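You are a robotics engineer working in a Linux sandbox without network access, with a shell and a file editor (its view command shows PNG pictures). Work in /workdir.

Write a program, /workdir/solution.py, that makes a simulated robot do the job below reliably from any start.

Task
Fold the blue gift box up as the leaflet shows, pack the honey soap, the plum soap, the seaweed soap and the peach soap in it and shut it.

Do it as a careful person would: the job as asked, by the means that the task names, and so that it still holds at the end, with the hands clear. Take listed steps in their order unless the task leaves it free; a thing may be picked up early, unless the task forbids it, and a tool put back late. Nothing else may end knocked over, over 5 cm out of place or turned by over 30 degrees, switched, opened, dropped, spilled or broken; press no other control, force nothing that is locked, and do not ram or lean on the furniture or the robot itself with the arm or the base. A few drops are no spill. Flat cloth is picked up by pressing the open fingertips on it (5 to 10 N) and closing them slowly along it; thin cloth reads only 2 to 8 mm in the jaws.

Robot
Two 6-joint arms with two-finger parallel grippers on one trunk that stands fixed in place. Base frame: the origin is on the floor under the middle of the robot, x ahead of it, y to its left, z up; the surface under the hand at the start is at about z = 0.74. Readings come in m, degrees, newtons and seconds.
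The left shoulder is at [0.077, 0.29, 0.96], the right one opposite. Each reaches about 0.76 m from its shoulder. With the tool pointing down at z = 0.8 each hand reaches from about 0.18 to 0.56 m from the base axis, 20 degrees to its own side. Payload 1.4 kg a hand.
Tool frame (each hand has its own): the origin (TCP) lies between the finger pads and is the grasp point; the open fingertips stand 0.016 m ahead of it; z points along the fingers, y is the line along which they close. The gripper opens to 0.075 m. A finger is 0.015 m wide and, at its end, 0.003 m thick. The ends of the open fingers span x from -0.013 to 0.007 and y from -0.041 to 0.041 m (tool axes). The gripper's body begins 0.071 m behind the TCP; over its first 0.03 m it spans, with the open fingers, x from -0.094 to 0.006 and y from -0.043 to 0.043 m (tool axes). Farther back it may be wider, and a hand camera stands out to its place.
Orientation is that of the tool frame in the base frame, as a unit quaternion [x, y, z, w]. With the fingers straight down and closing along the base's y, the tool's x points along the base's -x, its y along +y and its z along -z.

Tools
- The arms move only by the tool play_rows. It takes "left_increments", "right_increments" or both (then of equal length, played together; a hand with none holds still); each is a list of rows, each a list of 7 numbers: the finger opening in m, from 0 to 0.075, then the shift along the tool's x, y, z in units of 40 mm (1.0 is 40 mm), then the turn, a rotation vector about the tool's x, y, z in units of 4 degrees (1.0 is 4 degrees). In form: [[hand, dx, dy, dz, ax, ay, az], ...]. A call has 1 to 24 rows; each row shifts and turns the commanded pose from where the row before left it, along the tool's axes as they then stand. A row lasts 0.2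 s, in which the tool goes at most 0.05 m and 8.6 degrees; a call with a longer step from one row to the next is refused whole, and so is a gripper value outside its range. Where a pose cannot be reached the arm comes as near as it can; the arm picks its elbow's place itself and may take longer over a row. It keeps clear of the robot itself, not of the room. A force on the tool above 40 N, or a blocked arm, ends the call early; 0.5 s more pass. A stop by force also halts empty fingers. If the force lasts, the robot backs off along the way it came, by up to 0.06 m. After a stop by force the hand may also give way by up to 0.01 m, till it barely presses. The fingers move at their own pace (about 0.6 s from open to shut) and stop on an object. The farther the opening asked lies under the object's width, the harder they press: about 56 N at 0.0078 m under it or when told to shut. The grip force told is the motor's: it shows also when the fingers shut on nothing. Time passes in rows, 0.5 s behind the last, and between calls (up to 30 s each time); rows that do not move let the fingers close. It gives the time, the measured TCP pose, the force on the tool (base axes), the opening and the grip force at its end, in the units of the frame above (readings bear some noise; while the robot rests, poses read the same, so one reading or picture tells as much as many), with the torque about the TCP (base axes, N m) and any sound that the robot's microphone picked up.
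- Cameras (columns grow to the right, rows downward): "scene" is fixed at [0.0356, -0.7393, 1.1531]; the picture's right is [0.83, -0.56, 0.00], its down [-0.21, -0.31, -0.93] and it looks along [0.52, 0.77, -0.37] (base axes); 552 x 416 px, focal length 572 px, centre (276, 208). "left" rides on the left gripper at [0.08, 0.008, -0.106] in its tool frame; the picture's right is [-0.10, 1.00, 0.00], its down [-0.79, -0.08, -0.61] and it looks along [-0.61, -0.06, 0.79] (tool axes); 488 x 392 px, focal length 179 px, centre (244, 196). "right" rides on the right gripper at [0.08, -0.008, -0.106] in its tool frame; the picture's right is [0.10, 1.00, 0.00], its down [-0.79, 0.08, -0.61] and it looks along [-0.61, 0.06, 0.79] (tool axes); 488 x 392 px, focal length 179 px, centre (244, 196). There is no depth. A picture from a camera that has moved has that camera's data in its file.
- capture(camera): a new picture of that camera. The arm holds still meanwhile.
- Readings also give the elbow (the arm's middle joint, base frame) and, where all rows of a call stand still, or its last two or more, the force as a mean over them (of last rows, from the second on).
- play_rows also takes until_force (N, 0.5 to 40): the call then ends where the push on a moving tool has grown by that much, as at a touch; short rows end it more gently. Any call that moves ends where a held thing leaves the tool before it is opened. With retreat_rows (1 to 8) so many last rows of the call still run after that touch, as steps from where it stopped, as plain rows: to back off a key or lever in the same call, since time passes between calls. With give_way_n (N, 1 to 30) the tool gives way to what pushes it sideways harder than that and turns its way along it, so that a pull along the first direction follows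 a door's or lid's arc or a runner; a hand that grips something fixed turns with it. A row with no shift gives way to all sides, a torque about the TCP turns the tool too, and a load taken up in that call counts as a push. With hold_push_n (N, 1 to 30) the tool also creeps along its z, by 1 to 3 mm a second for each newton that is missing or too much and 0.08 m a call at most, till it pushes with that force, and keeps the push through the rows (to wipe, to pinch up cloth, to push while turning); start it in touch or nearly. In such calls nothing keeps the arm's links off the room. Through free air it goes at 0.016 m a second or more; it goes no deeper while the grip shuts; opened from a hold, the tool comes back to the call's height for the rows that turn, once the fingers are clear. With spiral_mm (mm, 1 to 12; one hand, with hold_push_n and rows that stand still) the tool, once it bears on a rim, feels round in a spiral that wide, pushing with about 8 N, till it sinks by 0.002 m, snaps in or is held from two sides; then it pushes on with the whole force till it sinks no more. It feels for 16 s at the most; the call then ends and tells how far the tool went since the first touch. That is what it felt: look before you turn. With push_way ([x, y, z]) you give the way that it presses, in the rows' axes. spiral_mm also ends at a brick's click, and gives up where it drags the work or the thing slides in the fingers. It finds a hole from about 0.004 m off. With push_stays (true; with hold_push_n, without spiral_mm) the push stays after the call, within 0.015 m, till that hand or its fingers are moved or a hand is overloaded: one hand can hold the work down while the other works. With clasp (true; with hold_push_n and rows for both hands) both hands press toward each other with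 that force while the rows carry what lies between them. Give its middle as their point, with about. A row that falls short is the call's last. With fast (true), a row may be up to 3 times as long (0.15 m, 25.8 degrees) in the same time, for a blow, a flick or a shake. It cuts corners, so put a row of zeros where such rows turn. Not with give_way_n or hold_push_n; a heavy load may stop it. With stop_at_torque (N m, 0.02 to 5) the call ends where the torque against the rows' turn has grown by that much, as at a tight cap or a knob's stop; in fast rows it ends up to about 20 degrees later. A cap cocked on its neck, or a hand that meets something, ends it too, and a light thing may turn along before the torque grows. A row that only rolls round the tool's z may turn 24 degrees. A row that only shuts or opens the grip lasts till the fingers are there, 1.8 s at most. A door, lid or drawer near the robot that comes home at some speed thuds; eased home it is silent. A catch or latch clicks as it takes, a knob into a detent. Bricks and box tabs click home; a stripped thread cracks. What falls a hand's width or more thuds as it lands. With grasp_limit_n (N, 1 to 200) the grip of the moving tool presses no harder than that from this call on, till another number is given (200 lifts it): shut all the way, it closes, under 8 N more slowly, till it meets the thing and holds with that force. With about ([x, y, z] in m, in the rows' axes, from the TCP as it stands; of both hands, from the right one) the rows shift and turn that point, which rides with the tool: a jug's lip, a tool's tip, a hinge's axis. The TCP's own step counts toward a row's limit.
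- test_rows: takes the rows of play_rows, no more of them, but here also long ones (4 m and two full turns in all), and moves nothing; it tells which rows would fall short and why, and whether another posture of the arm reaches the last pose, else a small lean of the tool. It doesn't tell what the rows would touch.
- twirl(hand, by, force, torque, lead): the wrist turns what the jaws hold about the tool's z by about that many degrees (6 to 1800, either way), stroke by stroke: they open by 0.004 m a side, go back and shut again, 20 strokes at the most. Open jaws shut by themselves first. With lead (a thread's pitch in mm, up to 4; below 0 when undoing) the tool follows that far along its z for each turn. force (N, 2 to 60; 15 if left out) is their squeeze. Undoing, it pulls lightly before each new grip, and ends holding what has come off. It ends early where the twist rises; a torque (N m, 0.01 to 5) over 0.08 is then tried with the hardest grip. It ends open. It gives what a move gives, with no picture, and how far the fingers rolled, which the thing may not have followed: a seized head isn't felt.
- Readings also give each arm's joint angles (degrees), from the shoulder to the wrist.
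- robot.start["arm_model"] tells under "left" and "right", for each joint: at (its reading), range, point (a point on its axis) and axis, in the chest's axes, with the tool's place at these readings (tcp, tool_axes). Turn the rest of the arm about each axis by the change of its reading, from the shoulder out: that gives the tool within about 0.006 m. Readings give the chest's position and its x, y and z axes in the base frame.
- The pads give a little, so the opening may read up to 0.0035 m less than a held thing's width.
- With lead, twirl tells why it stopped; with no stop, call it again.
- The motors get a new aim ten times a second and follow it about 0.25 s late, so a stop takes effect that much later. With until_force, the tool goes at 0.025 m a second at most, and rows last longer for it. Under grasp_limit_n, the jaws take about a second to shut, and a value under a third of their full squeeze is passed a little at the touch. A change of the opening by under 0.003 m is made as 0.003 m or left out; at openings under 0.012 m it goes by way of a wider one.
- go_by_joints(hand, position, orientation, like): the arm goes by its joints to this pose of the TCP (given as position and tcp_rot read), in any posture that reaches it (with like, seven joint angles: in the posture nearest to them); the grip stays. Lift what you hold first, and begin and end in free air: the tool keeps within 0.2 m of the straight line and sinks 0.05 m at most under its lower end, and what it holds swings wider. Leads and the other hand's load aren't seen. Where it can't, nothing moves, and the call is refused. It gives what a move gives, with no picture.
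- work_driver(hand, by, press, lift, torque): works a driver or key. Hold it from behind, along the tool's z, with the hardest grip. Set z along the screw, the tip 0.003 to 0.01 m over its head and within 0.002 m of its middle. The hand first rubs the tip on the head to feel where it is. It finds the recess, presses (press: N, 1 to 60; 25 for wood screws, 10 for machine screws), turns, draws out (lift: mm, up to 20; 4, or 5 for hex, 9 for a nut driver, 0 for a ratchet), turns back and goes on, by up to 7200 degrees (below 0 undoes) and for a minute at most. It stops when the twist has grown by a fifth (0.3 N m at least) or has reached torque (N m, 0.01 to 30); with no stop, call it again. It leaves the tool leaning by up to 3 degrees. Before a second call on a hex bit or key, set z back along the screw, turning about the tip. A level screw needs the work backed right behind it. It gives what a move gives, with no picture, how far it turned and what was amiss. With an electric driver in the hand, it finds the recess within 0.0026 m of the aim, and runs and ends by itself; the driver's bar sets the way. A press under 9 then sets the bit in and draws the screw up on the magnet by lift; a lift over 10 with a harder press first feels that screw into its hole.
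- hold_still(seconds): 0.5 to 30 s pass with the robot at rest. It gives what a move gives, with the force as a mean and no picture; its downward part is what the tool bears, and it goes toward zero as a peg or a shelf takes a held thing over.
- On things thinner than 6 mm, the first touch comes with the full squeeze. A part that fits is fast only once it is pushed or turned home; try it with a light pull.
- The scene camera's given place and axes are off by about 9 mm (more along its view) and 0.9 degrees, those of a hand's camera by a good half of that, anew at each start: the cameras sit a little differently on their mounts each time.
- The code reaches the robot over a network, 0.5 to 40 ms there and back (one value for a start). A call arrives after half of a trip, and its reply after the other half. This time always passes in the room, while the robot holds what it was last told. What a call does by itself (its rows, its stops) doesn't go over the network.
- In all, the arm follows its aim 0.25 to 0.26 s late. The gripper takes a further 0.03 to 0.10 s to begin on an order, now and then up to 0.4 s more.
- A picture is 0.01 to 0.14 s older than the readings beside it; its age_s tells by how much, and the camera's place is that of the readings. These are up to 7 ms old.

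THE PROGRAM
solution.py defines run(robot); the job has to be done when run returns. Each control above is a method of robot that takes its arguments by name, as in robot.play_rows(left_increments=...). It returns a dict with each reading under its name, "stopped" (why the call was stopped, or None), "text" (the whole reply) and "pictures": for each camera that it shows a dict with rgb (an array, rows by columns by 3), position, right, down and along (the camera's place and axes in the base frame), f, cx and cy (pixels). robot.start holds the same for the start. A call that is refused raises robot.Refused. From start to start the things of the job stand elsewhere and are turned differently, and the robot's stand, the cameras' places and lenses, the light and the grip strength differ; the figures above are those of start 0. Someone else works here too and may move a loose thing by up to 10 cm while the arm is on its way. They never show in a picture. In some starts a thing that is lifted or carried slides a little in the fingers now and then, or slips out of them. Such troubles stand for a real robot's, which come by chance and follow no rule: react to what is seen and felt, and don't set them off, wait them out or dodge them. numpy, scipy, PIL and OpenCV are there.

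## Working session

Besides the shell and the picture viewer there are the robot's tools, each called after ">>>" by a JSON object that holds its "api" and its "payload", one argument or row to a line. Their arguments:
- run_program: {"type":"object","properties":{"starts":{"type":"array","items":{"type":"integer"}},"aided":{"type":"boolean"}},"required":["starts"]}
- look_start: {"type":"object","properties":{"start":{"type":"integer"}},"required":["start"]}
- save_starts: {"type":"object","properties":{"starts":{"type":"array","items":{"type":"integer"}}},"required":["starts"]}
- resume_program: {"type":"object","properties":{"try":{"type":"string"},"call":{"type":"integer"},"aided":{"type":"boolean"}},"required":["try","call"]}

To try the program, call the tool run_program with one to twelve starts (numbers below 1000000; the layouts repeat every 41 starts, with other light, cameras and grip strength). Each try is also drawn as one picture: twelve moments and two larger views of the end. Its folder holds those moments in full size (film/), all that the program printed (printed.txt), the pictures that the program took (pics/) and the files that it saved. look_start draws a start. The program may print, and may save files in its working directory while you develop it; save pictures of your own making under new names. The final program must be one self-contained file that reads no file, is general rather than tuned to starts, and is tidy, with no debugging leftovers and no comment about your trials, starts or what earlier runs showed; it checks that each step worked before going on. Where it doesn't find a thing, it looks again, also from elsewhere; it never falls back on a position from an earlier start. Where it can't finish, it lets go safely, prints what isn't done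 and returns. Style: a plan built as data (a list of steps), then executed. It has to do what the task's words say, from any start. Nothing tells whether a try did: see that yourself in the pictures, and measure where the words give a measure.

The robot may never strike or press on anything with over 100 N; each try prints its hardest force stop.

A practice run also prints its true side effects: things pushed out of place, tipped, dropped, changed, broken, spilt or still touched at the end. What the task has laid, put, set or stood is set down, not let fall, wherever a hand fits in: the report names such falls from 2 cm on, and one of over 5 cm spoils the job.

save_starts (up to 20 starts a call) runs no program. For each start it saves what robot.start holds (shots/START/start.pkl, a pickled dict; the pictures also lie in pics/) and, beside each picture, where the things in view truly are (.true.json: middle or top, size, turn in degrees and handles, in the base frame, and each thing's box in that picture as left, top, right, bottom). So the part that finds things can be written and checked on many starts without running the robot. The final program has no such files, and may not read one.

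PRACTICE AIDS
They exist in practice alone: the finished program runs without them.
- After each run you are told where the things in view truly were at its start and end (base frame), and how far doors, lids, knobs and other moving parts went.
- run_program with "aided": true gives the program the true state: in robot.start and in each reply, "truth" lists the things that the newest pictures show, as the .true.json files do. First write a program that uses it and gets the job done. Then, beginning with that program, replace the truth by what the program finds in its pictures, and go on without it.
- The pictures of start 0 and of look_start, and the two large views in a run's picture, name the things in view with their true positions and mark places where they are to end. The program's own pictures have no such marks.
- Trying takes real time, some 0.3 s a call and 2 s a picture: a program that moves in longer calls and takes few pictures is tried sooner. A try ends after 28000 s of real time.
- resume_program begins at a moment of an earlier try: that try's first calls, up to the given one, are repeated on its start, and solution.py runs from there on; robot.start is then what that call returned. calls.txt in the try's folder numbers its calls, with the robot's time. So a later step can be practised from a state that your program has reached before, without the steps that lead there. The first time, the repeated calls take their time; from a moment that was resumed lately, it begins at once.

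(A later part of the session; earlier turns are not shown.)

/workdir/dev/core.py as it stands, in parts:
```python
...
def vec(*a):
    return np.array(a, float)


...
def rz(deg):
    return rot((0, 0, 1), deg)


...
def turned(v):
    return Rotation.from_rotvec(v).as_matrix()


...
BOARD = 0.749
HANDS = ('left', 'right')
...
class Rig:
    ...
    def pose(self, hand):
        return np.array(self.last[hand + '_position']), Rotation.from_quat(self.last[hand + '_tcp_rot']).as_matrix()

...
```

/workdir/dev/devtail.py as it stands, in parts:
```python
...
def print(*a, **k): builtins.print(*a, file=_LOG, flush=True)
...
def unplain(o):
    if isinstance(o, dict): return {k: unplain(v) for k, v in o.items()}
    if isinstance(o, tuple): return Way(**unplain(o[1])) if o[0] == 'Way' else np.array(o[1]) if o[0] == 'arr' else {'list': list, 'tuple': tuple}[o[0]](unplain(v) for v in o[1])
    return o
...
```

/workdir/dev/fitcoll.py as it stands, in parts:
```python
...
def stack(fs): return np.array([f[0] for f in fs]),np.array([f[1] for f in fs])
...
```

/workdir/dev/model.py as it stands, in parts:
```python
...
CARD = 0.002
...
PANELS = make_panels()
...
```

View /workdir/v/a.png

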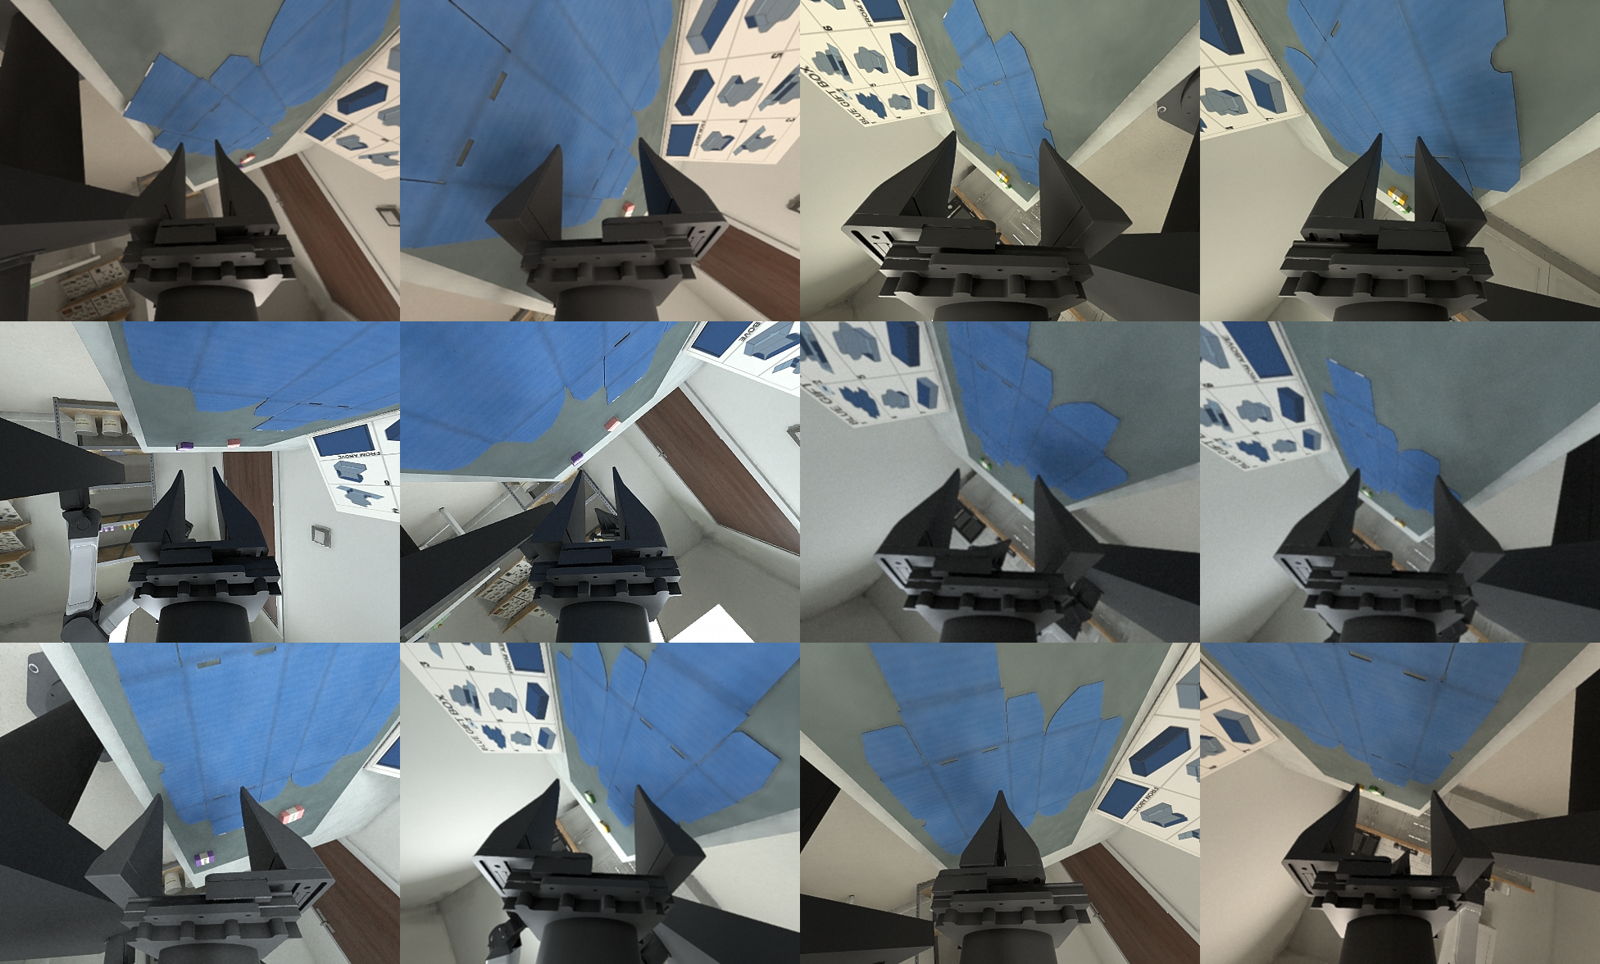

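```bash
cd /workdir && cat > dev/vis0.py <<'E'
import pickle, glob, sys
exec(open('/workdir/dev/core.py').read()); exec(open('/workdir/dev/model.py').read())
exec(open('/workdir/dev/devtail.py').read().split('def plain')[1].join(['def plain','']).split('def run')[0])
np.set_printoptions(precision=3, suppress=True, linewidth=200)
def load(start, hand, run='075'):
    D = unplain(pickle.load(open(f'/workdir/runs/{run}_start{start}/cal_{hand}.pkl', 'rb')))
    for d in D['data']: d['pic']['rgb'] = cv2.imdecode(np.frombuffer(d['pic']['rgb'], np.uint8), 1)[..., ::-1].copy()
    return D
def outline_points(gap=.005):
    out = {}
    for n, (_, _, _, o) in PANELS.items():
        o = np.array(o); P = []; T = []
        for a, b in zip(o, np.roll(o, -1, 0)):
            k = max(1, round(np.linalg.norm(b - a) / gap))
            for f in (np.arange(k) + .5) / k: P.append((*(a + f * (b - a)), 0)); T.append((*((b - a) / np.linalg.norm(b - a)), 0))
        out[n] = np.array(P), np.array(T)
    return out
class View:
    def __init__(s, pic, pose=None, grip=0):
        rgb = cv2.GaussianBlur(pic['rgb'].astype(np.float32), (0, 0), .6); s.rgb = pic['rgb']
        s.blue = (rgb[..., 2] - rgb[..., 0]) / (rgb[..., 2] + rgb[..., 0] + 30); s.lum = rgb.mean(2)
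        s.p = np.array(pic['position']); s.R = Rotation.from_matrix(np.array([pic['right'], pic['down'], pic['along']]).T).as_matrix()
        s.f, s.c = pic['f'], vec(pic['cx'] - .5, pic['cy'] - .5); s.free = np.ones(s.blue.shape, np.uint8)
        if pose is not None:
            p, R = np.array(pose[0]), np.array(pose[1])
            for sd in (-1, 1):
                P = [(x, sd * (grip / 2 + y), z) for x in (.007, -.003) for y, z in ((0, .016), (.003, .016), (0, -.06), (.027, -.055))]
                cv2.fillConvexPoly(s.free, cv2.convexHull(s.px((p + np.array(P) @ R.T - s.p) @ s.R).round().astype(np.int32)), 0)
            s.free[int(s.px((p + R @ vec(.007, 0, -.06) - s.p) @ s.R)[1]):, 120:370] = 0
            s.free = cv2.erode(s.free, np.ones((21, 21), np.uint8))
    def px(s, C): return s.c + s.f * C[..., :2] / C[..., 2:]
def sample(img, uv): return cv2.remap(img, uv[..., 0].astype(np.float32), uv[..., 1].astype(np.float32), cv2.INTER_LINEAR, borderMode=cv2.BORDER_CONSTANT)
def clip(C, near=.01):
    out = []
    for a, b in zip(C, np.roll(C, -1, 0)):
        if a[2] > near: out.append(a)
        if (a[2] > near) != (b[2] > near): out.append(a + (b - a) * (near - a[2]) / (b[2] - a[2]))
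    return np.array(out)
def flat_edges(v, R, t, reach, OUT):
    """box->camera C = P@R.T+t"""
    mask = np.zeros(v.blue.shape, np.uint8)
    for n, (_, _, _, o) in PANELS.items():
        C = clip(np.c_[o, [CARD] * len(o)] @ R.T + t)
        if len(C): cv2.fillPoly(mask, [(v.px(C) * 8).round().astype(np.int32)], 1, shift=3)
    P = np.concatenate([o[0] for o in OUT.values()]) + (0, 0, CARD); T = np.concatenate([o[1] for o in OUT.values()])
    C = P @ R.T + t; ok = C[:, 2] > .03; P, T, C = P[ok], T[ok], C[ok]
    uv = v.px(C); d = v.px(C + 1e-4 * T @ R.T) - uv; n = d[:, ::-1] * (1, -1) / np.linalg.norm(d, axis=1)[:, None]
    m = sample(mask.astype(np.float32), uv[:, None] + n[:, None] * vec(-4, -2, 2, 4)[:, None])
    side = (m[:, 1] > .9) * (m[:, 2:].max(1) < .3) * 1. - (m[:, 2] > .9) * (m[:, :2].max(1) < .3)
    ok = side != 0; P, uv, n = P[ok], uv[ok], (n * side[:, None])[ok]
    if not len(P): return P, uv, n, 0
    s = np.arange(-reach - 3, reach + 3.1, .5); L = uv[:, None] + n[:, None] * s[:, None]
    B = sample(v.blue, L); F = sample(v.free.astype(np.float32), L) > .99; Lm = sample(v.lum, L)
    drop = np.minimum(B[:, :-12], B[:, 2:-10]) - np.maximum(B[:, 12:], B[:, 10:-2]); good = F[:, :-12] & F[:, 12:] & (Lm[:, 12:] > 45) & (drop > .15) & (B[:, :-12] > .22)
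    grad = (B[:, 5:-7] - B[:, 7:-5]) * good; score = grad * (1 - .5 * abs(s[6:-6]) / (reach + 1))
    k = score.argmax(1); i = np.arange(len(k)); ok = score[i, k] > .03
    G = B[:, :-2] - B[:, 2:]; w = np.stack([np.maximum(G[i, k + 5 + j], 0) ** 2 for j in range(-2, 3)], 1); off = s[k + 6] + .5 * (w @ np.arange(-2, 3)) / (w.sum(1) + 1e-9)
    seen = F[:, len(s) // 2].sum()
    return P[ok], (uv + n * off[:, None])[ok], n[ok], seen
def pnp(v, origin, axes, OUT, reaches=(24, 16, 10, 6, 4, 3)):
    x = np.zeros(6); pivot = v.p + v.R @ vec(0, 0, .14)
    def cam(x):
        E = turned(x[3:]); p = pivot + x[:3] + E @ (v.p - pivot); return p, E @ v.R
    def rel(x): p, R = cam(x); return R.T @ axes, R.T @ (origin - p)
    for reach in reaches:
        P, uv, n, seen = flat_edges(v, *rel(x), reach, OUT)
        if len(P) < 20: return None
        def res(x):
            R, t = rel(x); e = ((v.px(P @ R.T + t) - uv) * n).sum(1); c = reach / 5
            return np.r_[np.sign(e) * c * np.sqrt(np.log1p((e / c) ** 2)), x[:3] / .01 * c, x[3:] / .07 * c]
        o = least_squares(res, x, method='lm'); x = o.x
    R, t = rel(x); e = ((v.px(P @ R.T + t) - uv) * n).sum(1)
    return dict(cam=cam(x), P=P, uv=uv, n=n, e=e, seen=seen, sd=np.sqrt(np.diag(np.linalg.inv(o.jac.T @ o.jac))) * .5)
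def truth_box(T):
    b = T['box']; return vec(*b['centre'][:2], BOARD), rz(b['yaw'] + 90)
E
cat > /tmp/t.py <<'E'
exec(open('/workdir/dev/vis0.py').read())
OUT=outline_points(); acc=np.zeros((1000,920,3)); cnt=np.zeros((1000,920))
X,Y=np.meshgrid(.3-np.arange(1000)*.0005*.9,.23-np.arange(920)*.0005,indexing='ij')
for s in (0,6,18,23):
  for h in HANDS:
    D=load(s,h); o,A=truth_box(D['T']); row=[]
    for d in D['data']:
        v=View(d['pic'],d['pose'],d['grip']); r=pnp(v,o,A,OUT)
        if r is None: row.append('--'); continue
        inl=(abs(r['e'])<1).sum()/r['seen']; row.append('%d'%(100*inl))
        if inl>.65 and r['seen']>120:
            p,R=r['cam']; C=(o+np.stack([X,Y,0*X+CARD],-1)@A.T-p)@R; uv=v.px(C); uv[C[...,2]<.02]=-9
            w=(sample(v.free.astype(np.float32),uv)>.99)*(p[2]-BOARD)**2/np.linalg.norm(C,axis=-1)**6
            im=sample(v.rgb,uv).astype(float); acc+=im*w[...,None]; cnt+=w
    print(s,h,' '.join(row))
im=(acc/(cnt[...,None]+1e-9)).clip(0,255).astype(np.uint8); im=cv2.resize(im,None,fx=1.3,fy=1.3,interpolation=cv2.INTER_CUBIC)
for n,(_,_,_,o) in PANELS.items():
    o=np.array(o); cv2.polylines(im,[(np.c_[(.23-o[:,1])/.0005+.12,(.3-o[:,0])/.00045+.12]*1.3*8).astype(np.int32)],True,(255,0,0),1,cv2.LINE_AA,3)
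cv2.imwrite('v/a.png',im[...,::-1])
E
time python3 /tmp/t.py
```

```text
0 left 76 92 90 86 89 81 91 85 84 75 79 67 89 81 83 70 76 86 74 77 82 78 83 74 75 89
0 right 87 83 88 74 78 75 80 79 81 77 67 80 80 79 83 83 79 87 86 85 78 78 79 82 81 81
6 left 76 82 86 83 84 81 83 87 85 85 74 90 82 81 79 83 79 86 86 81 83 87 82 75 84 81
6 right 90 85 90 79 73 78 85 88 82 79 78 84 81 79 92 76 81 85 88 86 83 67 89 87 84 83
18 left 78 80 91 74 87 80 78 76 87 83 84 81 71 75 84 87 86 89 81 79 83 75 72 72 79 88
18 right 91 81 86 81 76 82 84 86 78 87 73 87 86 80 83 92 89 86 92 83 68 76 85 85 86 80
23 left 75 81 80 81 90 75 77 81 78 84 77 84 81 85 79 79 74 89 72 82 84 80 90 80 87 69
23 right 58 70 79 80 77 77 76 67 69 80 70 76 72 76 77 75 80 74 81 77 78 74 66 74 75 72
real	0m22.921s
user	0m22.820s
sys	0m0.924s
```

View /workdir/v/a.png

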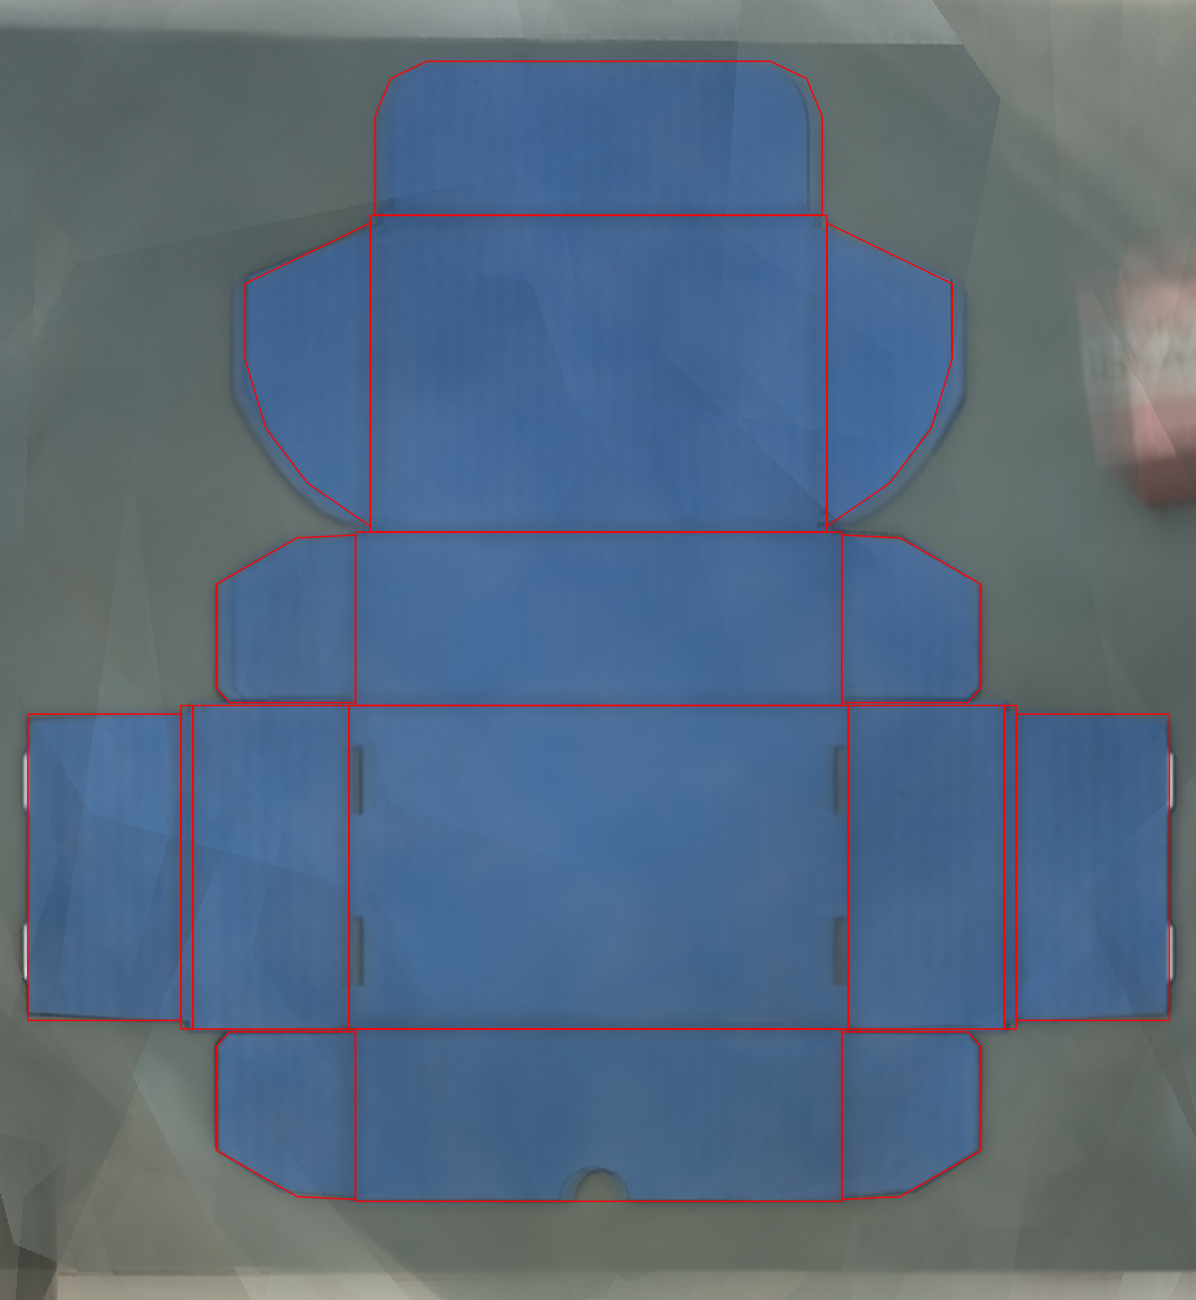

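```bash
cd /workdir; ls dev; cat dev/model.py; cat dev/vis0.py
```

```text
coll.pkl
core.py
des.py
devtail.py
dry.py
e1.py
fitcoll.py
kin.py
lg
lib0.py
lib1.py
log
mk.py
model.py
opt.py
rect.py
rect2.py
sheet.py
spheres.npy
steps.py
steps_v1.py
vis0.py
x_cal.py
x_pry.py
x_t.py

# The box. Its frame: origin under the middle of the base, x toward the lid, y along the creases of the long walls.
CARD = 0.002
DEPTH, WIDTH, WALL = 0.056, 0.096, 0.06
MIRROR = np.diag([1.0, -1.0, 1.0])
EAR = [(0.057, 0.0935), (0.057, 0.142), (0.062, 0.147), (0.098, 0.147), (0.114, 0.116), (0.115, 0.0935)]


def both_sides(half):
    return half + [(x, -y) for x, y in reversed(half)]


def make_panels():
    """name: (parent, a point of its crease, the way from the crease into the panel, outline), all as the blank lies flat."""
    panels = {
        'base': (None, (0, 0), (1, 0), both_sides([(-0.056, 0.096), (0.056, 0.096)])),
        'front': ('base', (-0.056, 0), (-1, 0), both_sides([(-0.1156, 0.0935), (-0.056, 0.0935)])),
        'back': ('base', (0.056, 0), (1, 0), both_sides([(0.056, 0.0935), (0.116, 0.0935)])),
        'lid': ('back', (0.116, 0), (1, 0), both_sides([(0.116, 0.0878), (0.2257, 0.0878)])),
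        'tuck': ('lid', (0.2257, 0), (1, 0), both_sides([(0.2257, 0.086), (0.26, 0.086), (0.273, 0.08), (0.279, 0.066)])),
    }
    for side, s in SIDE.items():
        for name, parent, y, outline in (
                ('outer', 'base', 0.096, [(-0.056, 0.096), (-0.056, 0.156), (0.056, 0.156), (0.056, 0.096)]),
                ('top', side + ' outer', 0.156, [(-0.056, 0.156), (-0.056, 0.1606), (0.056, 0.1606), (0.056, 0.156)]),
                ('inner', side + ' top', 0.1606, [(-0.053, 0.1606), (-0.053, 0.2195), (0.053, 0.2195), (0.053, 0.1606)]),
                ('front ear', 'front', 0.0935, [(-x, y) for x, y in EAR]),
                ('back ear', 'back', 0.0935, EAR),
                ('wing', 'lid', 0.0878, [(0.118, 0.0878), (0.133, 0.112), (0.152, 0.128), (0.176, 0.136), (0.202, 0.136), (0.223, 0.0878)])):
            panels[side + ' ' + name] = (parent, (0, s * y), (0, s), [(a, s * b) for a, b in outline])
    return panels


PANELS = make_panels()


def panel_frames(folds):
    """Where each panel stands in the box's frame, as (R, t), with the creases folded by these angles."""
    frames = {}
    for name, (parent, crease, outward, _) in PANELS.items():
        if parent is None:
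            frames[name] = np.eye(3), np.zeros(3)
            continue
        R, t = frames[parent]
        point, turn = vec(*crease, CARD / 2), rot((outward[1], -outward[0], 0), folds.get(name, 0))
        frames[name] = R @ turn, t + R @ (point - turn @ point)
    return frames

import pickle, glob, sys
exec(open('/workdir/dev/core.py').read()); exec(open('/workdir/dev/model.py').read())
exec(open('/workdir/dev/devtail.py').read().split('def plain')[1].join(['def plain','']).split('def run')[0])
np.set_printoptions(precision=3, suppress=True, linewidth=200)
def load(start, hand, run='075'):
    D = unplain(pickle.load(open(f'/workdir/runs/{run}_start{start}/cal_{hand}.pkl', 'rb')))
    for d in D['data']: d['pic']['rgb'] = cv2.imdecode(np.frombuffer(d['pic']['rgb'], np.uint8), 1)[..., ::-1].copy()
    return D
def outline_points(gap=.005):
    out = {}
    for n, (_, _, _, o) in PANELS.items():
        o = np.array(o); P = []; T = []
        for a, b in zip(o, np.roll(o, -1, 0)):
            k = max(1, round(np.linalg.norm(b - a) / gap))
            for f in (np.arange(k) + .5) / k: P.append((*(a + f * (b - a)), 0)); T.append((*((b - a) / np.linalg.norm(b - a)), 0))
        out[n] = np.array(P), np.array(T)
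    return out
class View:
    def __init__(s, pic, pose=None, grip=0):
        rgb = cv2.GaussianBlur(pic['rgb'].astype(np.float32), (0, 0), .6); s.rgb = pic['rgb']
        s.blue = (rgb[..., 2] - rgb[..., 0]) / (rgb[..., 2] + rgb[..., 0] + 30); s.lum = rgb.mean(2)
        s.p = np.array(pic['position']); s.R = Rotation.from_matrix(np.array([pic['right'], pic['down'], pic['along']]).T).as_matrix()
        s.f, s.c = pic['f'], vec(pic['cx'] - .5, pic['cy'] - .5); s.free = np.ones(s.blue.shape, np.uint8)
        if pose is not None:
            p, R = np.array(pose[0]), np.array(pose[1])
            for sd in (-1, 1):
                P = [(x, sd * (grip / 2 + y), z) for x in (.007, -.003) for y, z in ((0, .016), (.003, .016), (0, -.06), (.027, -.055))]
                cv2.fillConvexPoly(s.free, cv2.convexHull(s.px((p + np.array(P) @ R.T - s.p) @ s.R).round().astype(np.int32)), 0)
            s.free[int(s.px((p + R @ vec(.007, 0, -.06) - s.p) @ s.R)[1]):, 120:370] = 0
            s.free = cv2.erode(s.free, np.ones((21, 21), np.uint8))
    def px(s, C): return s.c + s.f * C[..., :2] / C[..., 2:]
def sample(img, uv): return cv2.remap(img, uv[..., 0].astype(np.float32), uv[..., 1].astype(np.float32), cv2.INTER_LINEAR, borderMode=cv2.BORDER_CONSTANT)
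def clip(C, near=.01):
    out = []
    for a, b in zip(C, np.roll(C, -1, 0)):
        if a[2] > near: out.append(a)
        if (a[2] > near) != (b[2] > near): out.append(a + (b - a) * (near - a[2]) / (b[2] - a[2]))
    return np.array(out)
def flat_edges(v, R, t, reach, OUT):
    """box->camera C = P@R.T+t"""
    mask = np.zeros(v.blue.shape, np.uint8)
    for n, (_, _, _, o) in PANELS.items():
        C = clip(np.c_[o, [CARD] * len(o)] @ R.T + t)
        if len(C): cv2.fillPoly(mask, [(v.px(C) * 8).round().astype(np.int32)], 1, shift=3)
    P = np.concatenate([o[0] for o in OUT.values()]) + (0, 0, CARD); T = np.concatenate([o[1] for o in OUT.values()])
    C = P @ R.T + t; ok = C[:, 2] > .03; P, T, C = P[ok], T[ok], C[ok]
    uv = v.px(C); d = v.px(C + 1e-4 * T @ R.T) - uv; n = d[:, ::-1] * (1, -1) / np.linalg.norm(d, axis=1)[:, None]
    m = sample(mask.astype(np.float32), uv[:, None] + n[:, None] * vec(-4, -2, 2, 4)[:, None])
    side = (m[:, 1] > .9) * (m[:, 2:].max(1) < .3) * 1. - (m[:, 2] > .9) * (m[:, :2].max(1) < .3)
    ok = side != 0; P, uv, n = P[ok], uv[ok], (n * side[:, None])[ok]
    if not len(P): return P, uv, n, 0
    s = np.arange(-reach - 3, reach + 3.1, .5); L = uv[:, None] + n[:, None] * s[:, None]
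    B = sample(v.blue, L); F = sample(v.free.astype(np.float32), L) > .99; Lm = sample(v.lum, L)
    drop = np.minimum(B[:, :-12], B[:, 2:-10]) - np.maximum(B[:, 12:], B[:, 10:-2]); good = F[:, :-12] & F[:, 12:] & (Lm[:, 12:] > 45) & (drop > .15) & (B[:, :-12] > .22)
    grad = (B[:, 5:-7] - B[:, 7:-5]) * good; score = grad * (1 - .5 * abs(s[6:-6]) / (reach + 1))
    k = score.argmax(1); i = np.arange(len(k)); ok = score[i, k] > .03
    G = B[:, :-2] - B[:, 2:]; w = np.stack([np.maximum(G[i, k + 5 + j], 0) ** 2 for j in range(-2, 3)], 1); off = s[k + 6] + .5 * (w @ np.arange(-2, 3)) / (w.sum(1) + 1e-9)
    seen = F[:, len(s) // 2].sum()
    return P[ok], (uv + n * off[:, None])[ok], n[ok], seen
def pnp(v, origin, axes, OUT, reaches=(24, 16, 10, 6, 4, 3)):
    x = np.zeros(6); pivot = v.p + v.R @ vec(0, 0, .14)
    def cam(x):
        E = turned(x[3:]); p = pivot + x[:3] + E @ (v.p - pivot); return p, E @ v.R
    def rel(x): p, R = cam(x); return R.T @ axes, R.T @ (origin - p)
    for reach in reaches:
        P, uv, n, seen = flat_edges(v, *rel(x), reach, OUT)
        if len(P) < 20: return None
        def res(x):
            R, t = rel(x); e = ((v.px(P @ R.T + t) - uv) * n).sum(1); c = reach / 5
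            return np.r_[np.sign(e) * c * np.sqrt(np.log1p((e / c) ** 2)), x[:3] / .01 * c, x[3:] / .07 * c]
        o = least_squares(res, x, method='lm'); x = o.x
    R, t = rel(x); e = ((v.px(P @ R.T + t) - uv) * n).sum(1)
    return dict(cam=cam(x), P=P, uv=uv, n=n, e=e, seen=seen, sd=np.sqrt(np.diag(np.linalg.inv(o.jac.T @ o.jac))) * .5)
def truth_box(T):
    b = T['box']; return vec(*b['centre'][:2], BOARD), rz(b['yaw'] + 90)
```

```bash
cd /workdir; cat dev/core.py; cat dev/devtail.py; cat dev/mk.py
```

```text
import math

import cv2
import numpy as np
from scipy.optimize import least_squares
from scipy.spatial.transform import Rotation


def vec(*a):
    return np.array(a, float)


def rot(axis, deg):
    x, y, z = np.asarray(axis, float) / np.linalg.norm(axis)
    k = np.array([[0, -z, y], [z, 0, -x], [-y, x, 0]])
    return np.eye(3) + sin(deg) * k + (1 - cos(deg)) * k @ k


def sin(deg):
    return math.sin(math.radians(deg))


def cos(deg):
    return math.cos(math.radians(deg))


def rx(deg):
    return rot((1, 0, 0), deg)


def ry(deg):
    return rot((0, 1, 0), deg)


def rz(deg):
    return rot((0, 0, 1), deg)


def rotvec(R):
    return Rotation.from_matrix(R).as_rotvec()


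def turned(v):
    return Rotation.from_rotvec(v).as_matrix()


def wrap(deg):
    return (deg + 180) % 360 - 180


BOARD = 0.749
HANDS = ('left', 'right')
SIDE = {'left': 1, 'right': -1}
OTHER = {'left': 'right', 'right': 'left'}
DOWN = np.diag([-1.0, 1.0, -1.0])
TIP = vec(0.002, 0, 0.016)
JOINTS = [0, 1, 3, 4, 5, 6]
JOINT_STIFFNESS = vec(80, 80, 80, 11, 10, 10)


class Trouble(Exception):
    """A move or a step did not go as planned."""


class Arm:
    """Kinematics of one arm."""

    def __init__(self, model, chest, chest_axes):
        self.at = np.array(model['at'])[JOINTS]
        self.range = np.array(model['range'])[JOINTS]
        self.point = np.array(model['point'])[JOINTS] @ chest_axes + chest
        self.axis = np.array(model['axis'])[JOINTS] @ chest_axes
        self.axis /= np.linalg.norm(self.axis, axis=1)[:, None]
        self.tcp = np.array(model['tcp']) @ chest_axes + chest
        self.axes = Rotation.from_matrix((np.array(model['tool_axes']) @ chest_axes).T).as_matrix()

    def forward(self, q):
        R, t, points, axes = np.eye(3), np.zeros(3), [], []
        for point, axis, angle in zip(self.point, self.axis, q - self.at):
            points.append(R @ point + t)
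            axes.append(R @ axis)
            turn = rot(axis, angle)
            t = t + R @ (point - turn @ point)
            R = R @ turn
        return R @ self.tcp + t, R @ self.axes, np.array(points), np.array(axes)

    def inverse(self, p, R, q):
        for _ in range(60):
            at, axes_at, points, axes = self.forward(q)
            error = np.r_[p - at, 0.2 * rotvec(R @ axes_at.T)]
            if np.linalg.norm(error) < 5e-5:
                break
            J = np.r_[np.cross(axes, at - points).T, 0.2 * axes.T]
            step = np.degrees(np.linalg.solve(J.T @ J + 1e-4 * np.eye(6), J.T @ error))
            q = np.clip(q + step * min(1, 15 / abs(step).max()), self.range[:, 0], self.range[:, 1])
        return q, np.linalg.norm(error)


class Way:
    """A waypoint: the tool's point `at` goes to p, turned as R, with that opening, pushing with `push`."""

    def __init__(self, p, R, grip=0.0, at=TIP, push=(0, 0, 0)):
        self.p, self.R, self.grip = np.array(p, float), R, grip
        self.at, self.push = np.array(at, float), np.array(push, float)

    def but(self, shift=(0, 0, 0), **changes):
        return Way(**{**vars(self), 'p': self.p + shift, **changes})

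    def toward(self, end, part):
        p = self.p + self.R @ (end.at - self.at)
        return Way(p + part * (end.p - p), self.R @ turned(part * rotvec(self.R.T @ end.R)),
                   end.grip, end.at, self.push + part * (end.push - self.push))

    def gentle(self, end, part):
        """How much of the way one row may cover, so that the fingers come down slowly on the box and the board."""
        start, here, last = (self.toward(end, f).height() for f in (0, part, 1))
        return np.interp(here, (0.02, 0.04, 0.085, 0.13), (0.005, 0.011, 0.012, 0.04)) / max(start - last, 1e-6)

    def height(self):
        tips = [TIP + (0, side * self.grip / 2, 0) - self.at for side in (-1, 1)]
        return min((self.p + self.R @ tip)[2] for tip in tips) - BOARD


class Rig:
    """Moves both hands through waypoints and keeps track of what they were told."""

    def __init__(self, robot):
        self.robot, self.last = robot, robot.start
        chest, axes = np.array(self.last['chest position']), np.array(self.last['chest axes'])
        self.arm = {h: Arm(self.last['arm_model'][h], chest, axes) for h in HANDS}
        self.told, self.way, self.q, self.clicks = {}, {}, {}, 0
        for hand in HANDS:
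            self.sync(hand, min(0.075, self.opening(hand)))

    def pose(self, hand):
        return np.array(self.last[hand + '_position']), Rotation.from_quat(self.last[hand + '_tcp_rot']).as_matrix()

    def joints(self, hand):
        return np.array(self.last[hand + '_joint angles'])[JOINTS]

    def opening(self, hand):
        return self.last[hand + '_grip_width']

    def point(self, hand):
        p, R = self.pose(hand)
        return p + R @ self.way[hand].at

    def sync(self, hand, grip):
        p, R = self.told[hand] = self.pose(hand)
        self.q[hand] = self.joints(hand)
        self.way[hand] = Way(p + R @ TIP, R, grip)

    def margin(self, hand, ways):
        """How many degrees the joints have to spare at these waypoints; below zero where they are out of reach."""
        arm, q, spare = self.arm[hand], self.arm[hand].at, 90
        for way in ways:
            q, error = arm.inverse(way.p - way.R @ way.at, way.R, q)
            spare = min(spare, -1000 * error if error > 1e-3 else np.minimum(q - arm.range[:, 0], arm.range[:, 1] - q).min())
        return spare

    def aim(self, hand, way):
        """The pose to ask for, so that the soft joints push as the waypoint says."""
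        arm, p = self.arm[hand], way.p - way.R @ way.at
        q, error = arm.inverse(p, way.R, self.q[hand])
        if error > 1e-3:
            raise Trouble('the %s hand cannot reach %s' % (hand, way.p.round(3)))
        self.q[hand] = q
        if not way.push.any():
            return p, way.R
        a, A, points, axes = arm.forward(q)
        b, B = arm.forward(q + np.degrees(np.cross(axes, way.p - points) @ way.push / JOINT_STIFFNESS))[:2]
        return p + b - a, B @ A.T @ way.R

    def push(self, hand):
        """The force of the tool, from how far its joints trail their aim."""
        arm, q = self.arm[hand], self.joints(hand)
        a, A, points, axes = arm.forward(q)
        (p, R), (told_p, told_R) = self.pose(hand), self.told[hand]
        lag = np.radians(arm.inverse(a + told_p - p, told_R @ R.T @ A, q)[0] - q)
        weight = vec(1, 1, 1, 4, 4, 4)
        levers = np.cross(axes, a + A @ self.way[hand].at - points)
        return np.linalg.lstsq(levers * weight[:, None], weight * JOINT_STIFFNESS * lag, rcond=None)[0]

    def torque(self, hand):
        """The torque on the tool about its working point."""
        lever = self.pose(hand)[0] - self.point(hand)
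        return np.array(self.last[hand + '_ft_torque']) + np.cross(lever, self.last[hand + '_ft_force'])

    def move(self, ways, step=0.03, turn=8, newton=3.0, **options):
        """Plays lists of waypoints, by hand, side by side. step, turn and newton limit the change per row."""
        ways = {h: w if isinstance(w, list) else [w] for h, w in ways.items()}
        told, now, rows = dict(self.told), dict(self.way), {h: [] for h in ways}
        for k in range(max(map(len, ways.values()))):
            ends = {h: w[min(k, len(w) - 1)] for h, w in ways.items()}
            count = 1
            for h, end in ends.items():
                start = now[h].toward(end, 0)
                count = max(count, np.linalg.norm(end.p - start.p) / step, np.linalg.norm(end.push - start.push) / newton,
                            np.degrees(np.linalg.norm(rotvec(start.R.T @ end.R))) / turn)
            count, done = math.ceil(count - 1e-6), 0.0
            while done < 1 - 1e-6:
                done = min(1.0, done + min(1 / count, *(now[h].gentle(end, done) for h, end in ends.items())))
                aims = {h: self.aim(h, now[h].toward(end, done)) for h, end in ends.items()}
                parts = math.ceil(max(max(np.linalg.norm(p - told[h][0]) / 0.048, 1,
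                                          np.degrees(np.linalg.norm(rotvec(told[h][1].T @ R))) / 8.4)
                                      for h, (p, R) in aims.items()))
                for h, (p, R) in aims.items():
                    shift, spin, axes = (p - told[h][0]) / parts, rotvec(told[h][1].T @ R) / parts, told[h][1]
                    for _ in range(parts):
                        rows[h].append([float(ends[h].grip), *(axes.T @ shift / 0.04), *(np.degrees(spin) / 4)])
                        axes = axes @ turned(spin)
                    told[h] = p, R
            now.update(ends)
        self.told, self.way = told, now
        for i in range(0, len(next(iter(rows.values()))), 24):
            self.last = self.robot.play_rows(**{h + '_increments': r[i:i + 24] for h, r in rows.items()}, **options)
            self.clicks += self.last['text'].count('click')
            if self.last['stopped'] or 'out of reach' in self.last['text']:
                for h in ways:
                    self.sync(h, now[h].grip)
                raise Trouble('a move ended early: %s' % (self.last['stopped'] or 'out of reach'))


# ---------------------------------------------------------------- development only
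import builtins, pickle, base64, traceback
np.set_printoptions(precision=4, suppress=True, linewidth=200)
_LOG = open('log.txt', 'w')
def print(*a, **k): builtins.print(*a, file=_LOG, flush=True)
class Proxy:
    def __init__(s, r, n): s._r = r; s.n = n; s.start = r.start; s.Refused = r.Refused; s.T = {}; s.note(r.start)
    def note(s, rep):
        for t in rep.get('truth', []) or []: s.T[t['name'].replace('blue gift ', '').replace('box ', '')] = t
        for l in rep['text'].split('\n'):
            if not l.startswith(('t:', 'left_', 'right_', 'chest', 'taken', 'left joints allow', 'right joints allow', 'every row')): print('   NOTE', s.n, l[:150])
    def __getattr__(s, k):
        def call(**a):
            rep = getattr(s._r, k)(**a); s.n += 1; s.note(rep); return rep
        return call
def show(job, h, tag=''):
    g = job.rig; w = g.way[h]
    print(' t%.0f' % g.last['t'], tag, h[0], (job.local(w.p) * 1000).round(), 'err', ((g.point(h) - w.p) * 1000).round(), 'F', g.push(h).round(1), 'g%.1f' % (g.opening(h) * 1000))
def angles(job, tag='', cams=('scene',)):
    for c in cams: job.rig.robot.capture(camera=c)
    T = job.rig.robot.T; short = lambda k: ''.join(w[0] for w in k.split())
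    print('  #%d' % job.rig.robot.n, tag, ' '.join('%s=%.0f' % (short(k), t['now']) for k, t in sorted(T.items()) if 'now' in t and abs(t['now']) > 1), T['box']['centre'], T['box']['yaw'], T['box']['tilt'] or '')
def plain(o):
    if isinstance(o, Way): return ('Way', plain(vars(o)))
    if isinstance(o, dict): return {k: plain(v) for k, v in o.items()}
    if isinstance(o, np.ndarray): return ('arr', o.tolist())
    if isinstance(o, (list, tuple)): return (type(o).__name__, [plain(v) for v in o])
    if isinstance(o, np.generic): return o.item()
    return o
def unplain(o):
    if isinstance(o, dict): return {k: unplain(v) for k, v in o.items()}
    if isinstance(o, tuple): return Way(**unplain(o[1])) if o[0] == 'Way' else np.array(o[1]) if o[0] == 'arr' else {'list': list, 'tuple': tuple}[o[0]](unplain(v) for v in o[1])
    return o
def run(robot):
    st = unplain(pickle.loads(base64.b64decode(STATE))) if STATE else None
    r = Proxy(robot, st['n'] if st else 0)
    if st: r.start = {**st['last'], 'arm_model': st['model'], 'pictures': {}}; r.T = st['T']
    job = Job(r); g = job.rig; states = {}; first = 0
    if st: g.told, g.way, g.q = st['rig']; vars(job).update(st['job']); first = st['k']
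    for k, (name, action, *args) in enumerate(PLAN):
        if k < first: continue
        if k >= STOP: break
        keep = {a: b for a, b in g.last.items() if a not in ('pictures', 'truth', 'arm_model')}
        states[k] = plain(dict(n=r.n, k=k, last=keep, model=r.start['arm_model'], T=r.T, rig=(g.told, g.way, g.q), job={a: b for a, b in vars(job).items() if a not in ('rig', 'shots')}))
        pickle.dump(states, open('states.pkl', 'wb'))
        print('STEP', k, name, '#%d' % r.n)
        try: action(job, *args)
        except Exception as e:
            print('FAILED', repr(e)); print(''.join(traceback.format_exc().splitlines(True)[1:-1]) if not isinstance(e, Trouble) else [(f.name, f.line[:70]) for f in traceback.extract_tb(e.__traceback__)[1:-1]][:2]); angles(job, 'end', ('scene', 'left', 'right')); return
    else: k += 1
    keep = {a: b for a, b in g.last.items() if a not in ('pictures', 'truth', 'arm_model')}
    states[k] = plain(dict(n=r.n, k=k, last=keep, model=r.start['arm_model'], T=r.T, rig=(g.told, g.way, g.q), job={a: b for a, b in vars(job).items() if a not in ('rig', 'shots')}))
    pickle.dump(states, open('states.pkl', 'wb'))
"""mk.py [try step] [stop=N]: builds the development solution.py"""
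import sys, glob, pickle, base64, os
a = [x for x in sys.argv[1:] if '=' not in x]; kw = dict(x.split('=') for x in sys.argv[1:] if '=' in x)
state = ''
if a:
    d = sorted(glob.glob('/workdir/runs/*'))[-1] if a[0] == 'last' else sorted(glob.glob('/workdir/runs/%s*' % a[0]))[0]
    st = pickle.load(open(d + '/states.pkl', 'rb'))[int(a[1])]; state = base64.b64encode(pickle.dumps(st)).decode()
    print('resume', os.path.basename(d), 'call', st['n'])
parts = kw.get('parts', 'core,model,steps').split(',')
src = '\n'.join(open('/workdir/dev/%s.py' % p).read() for p in parts + ['devtail']) + '\nSTATE = %r\nSTOP = %s\n' % (state, kw.get('stop', 99))
compile(src, 's', 'exec'); open('/workdir/solution.py', 'w').write(src)
```

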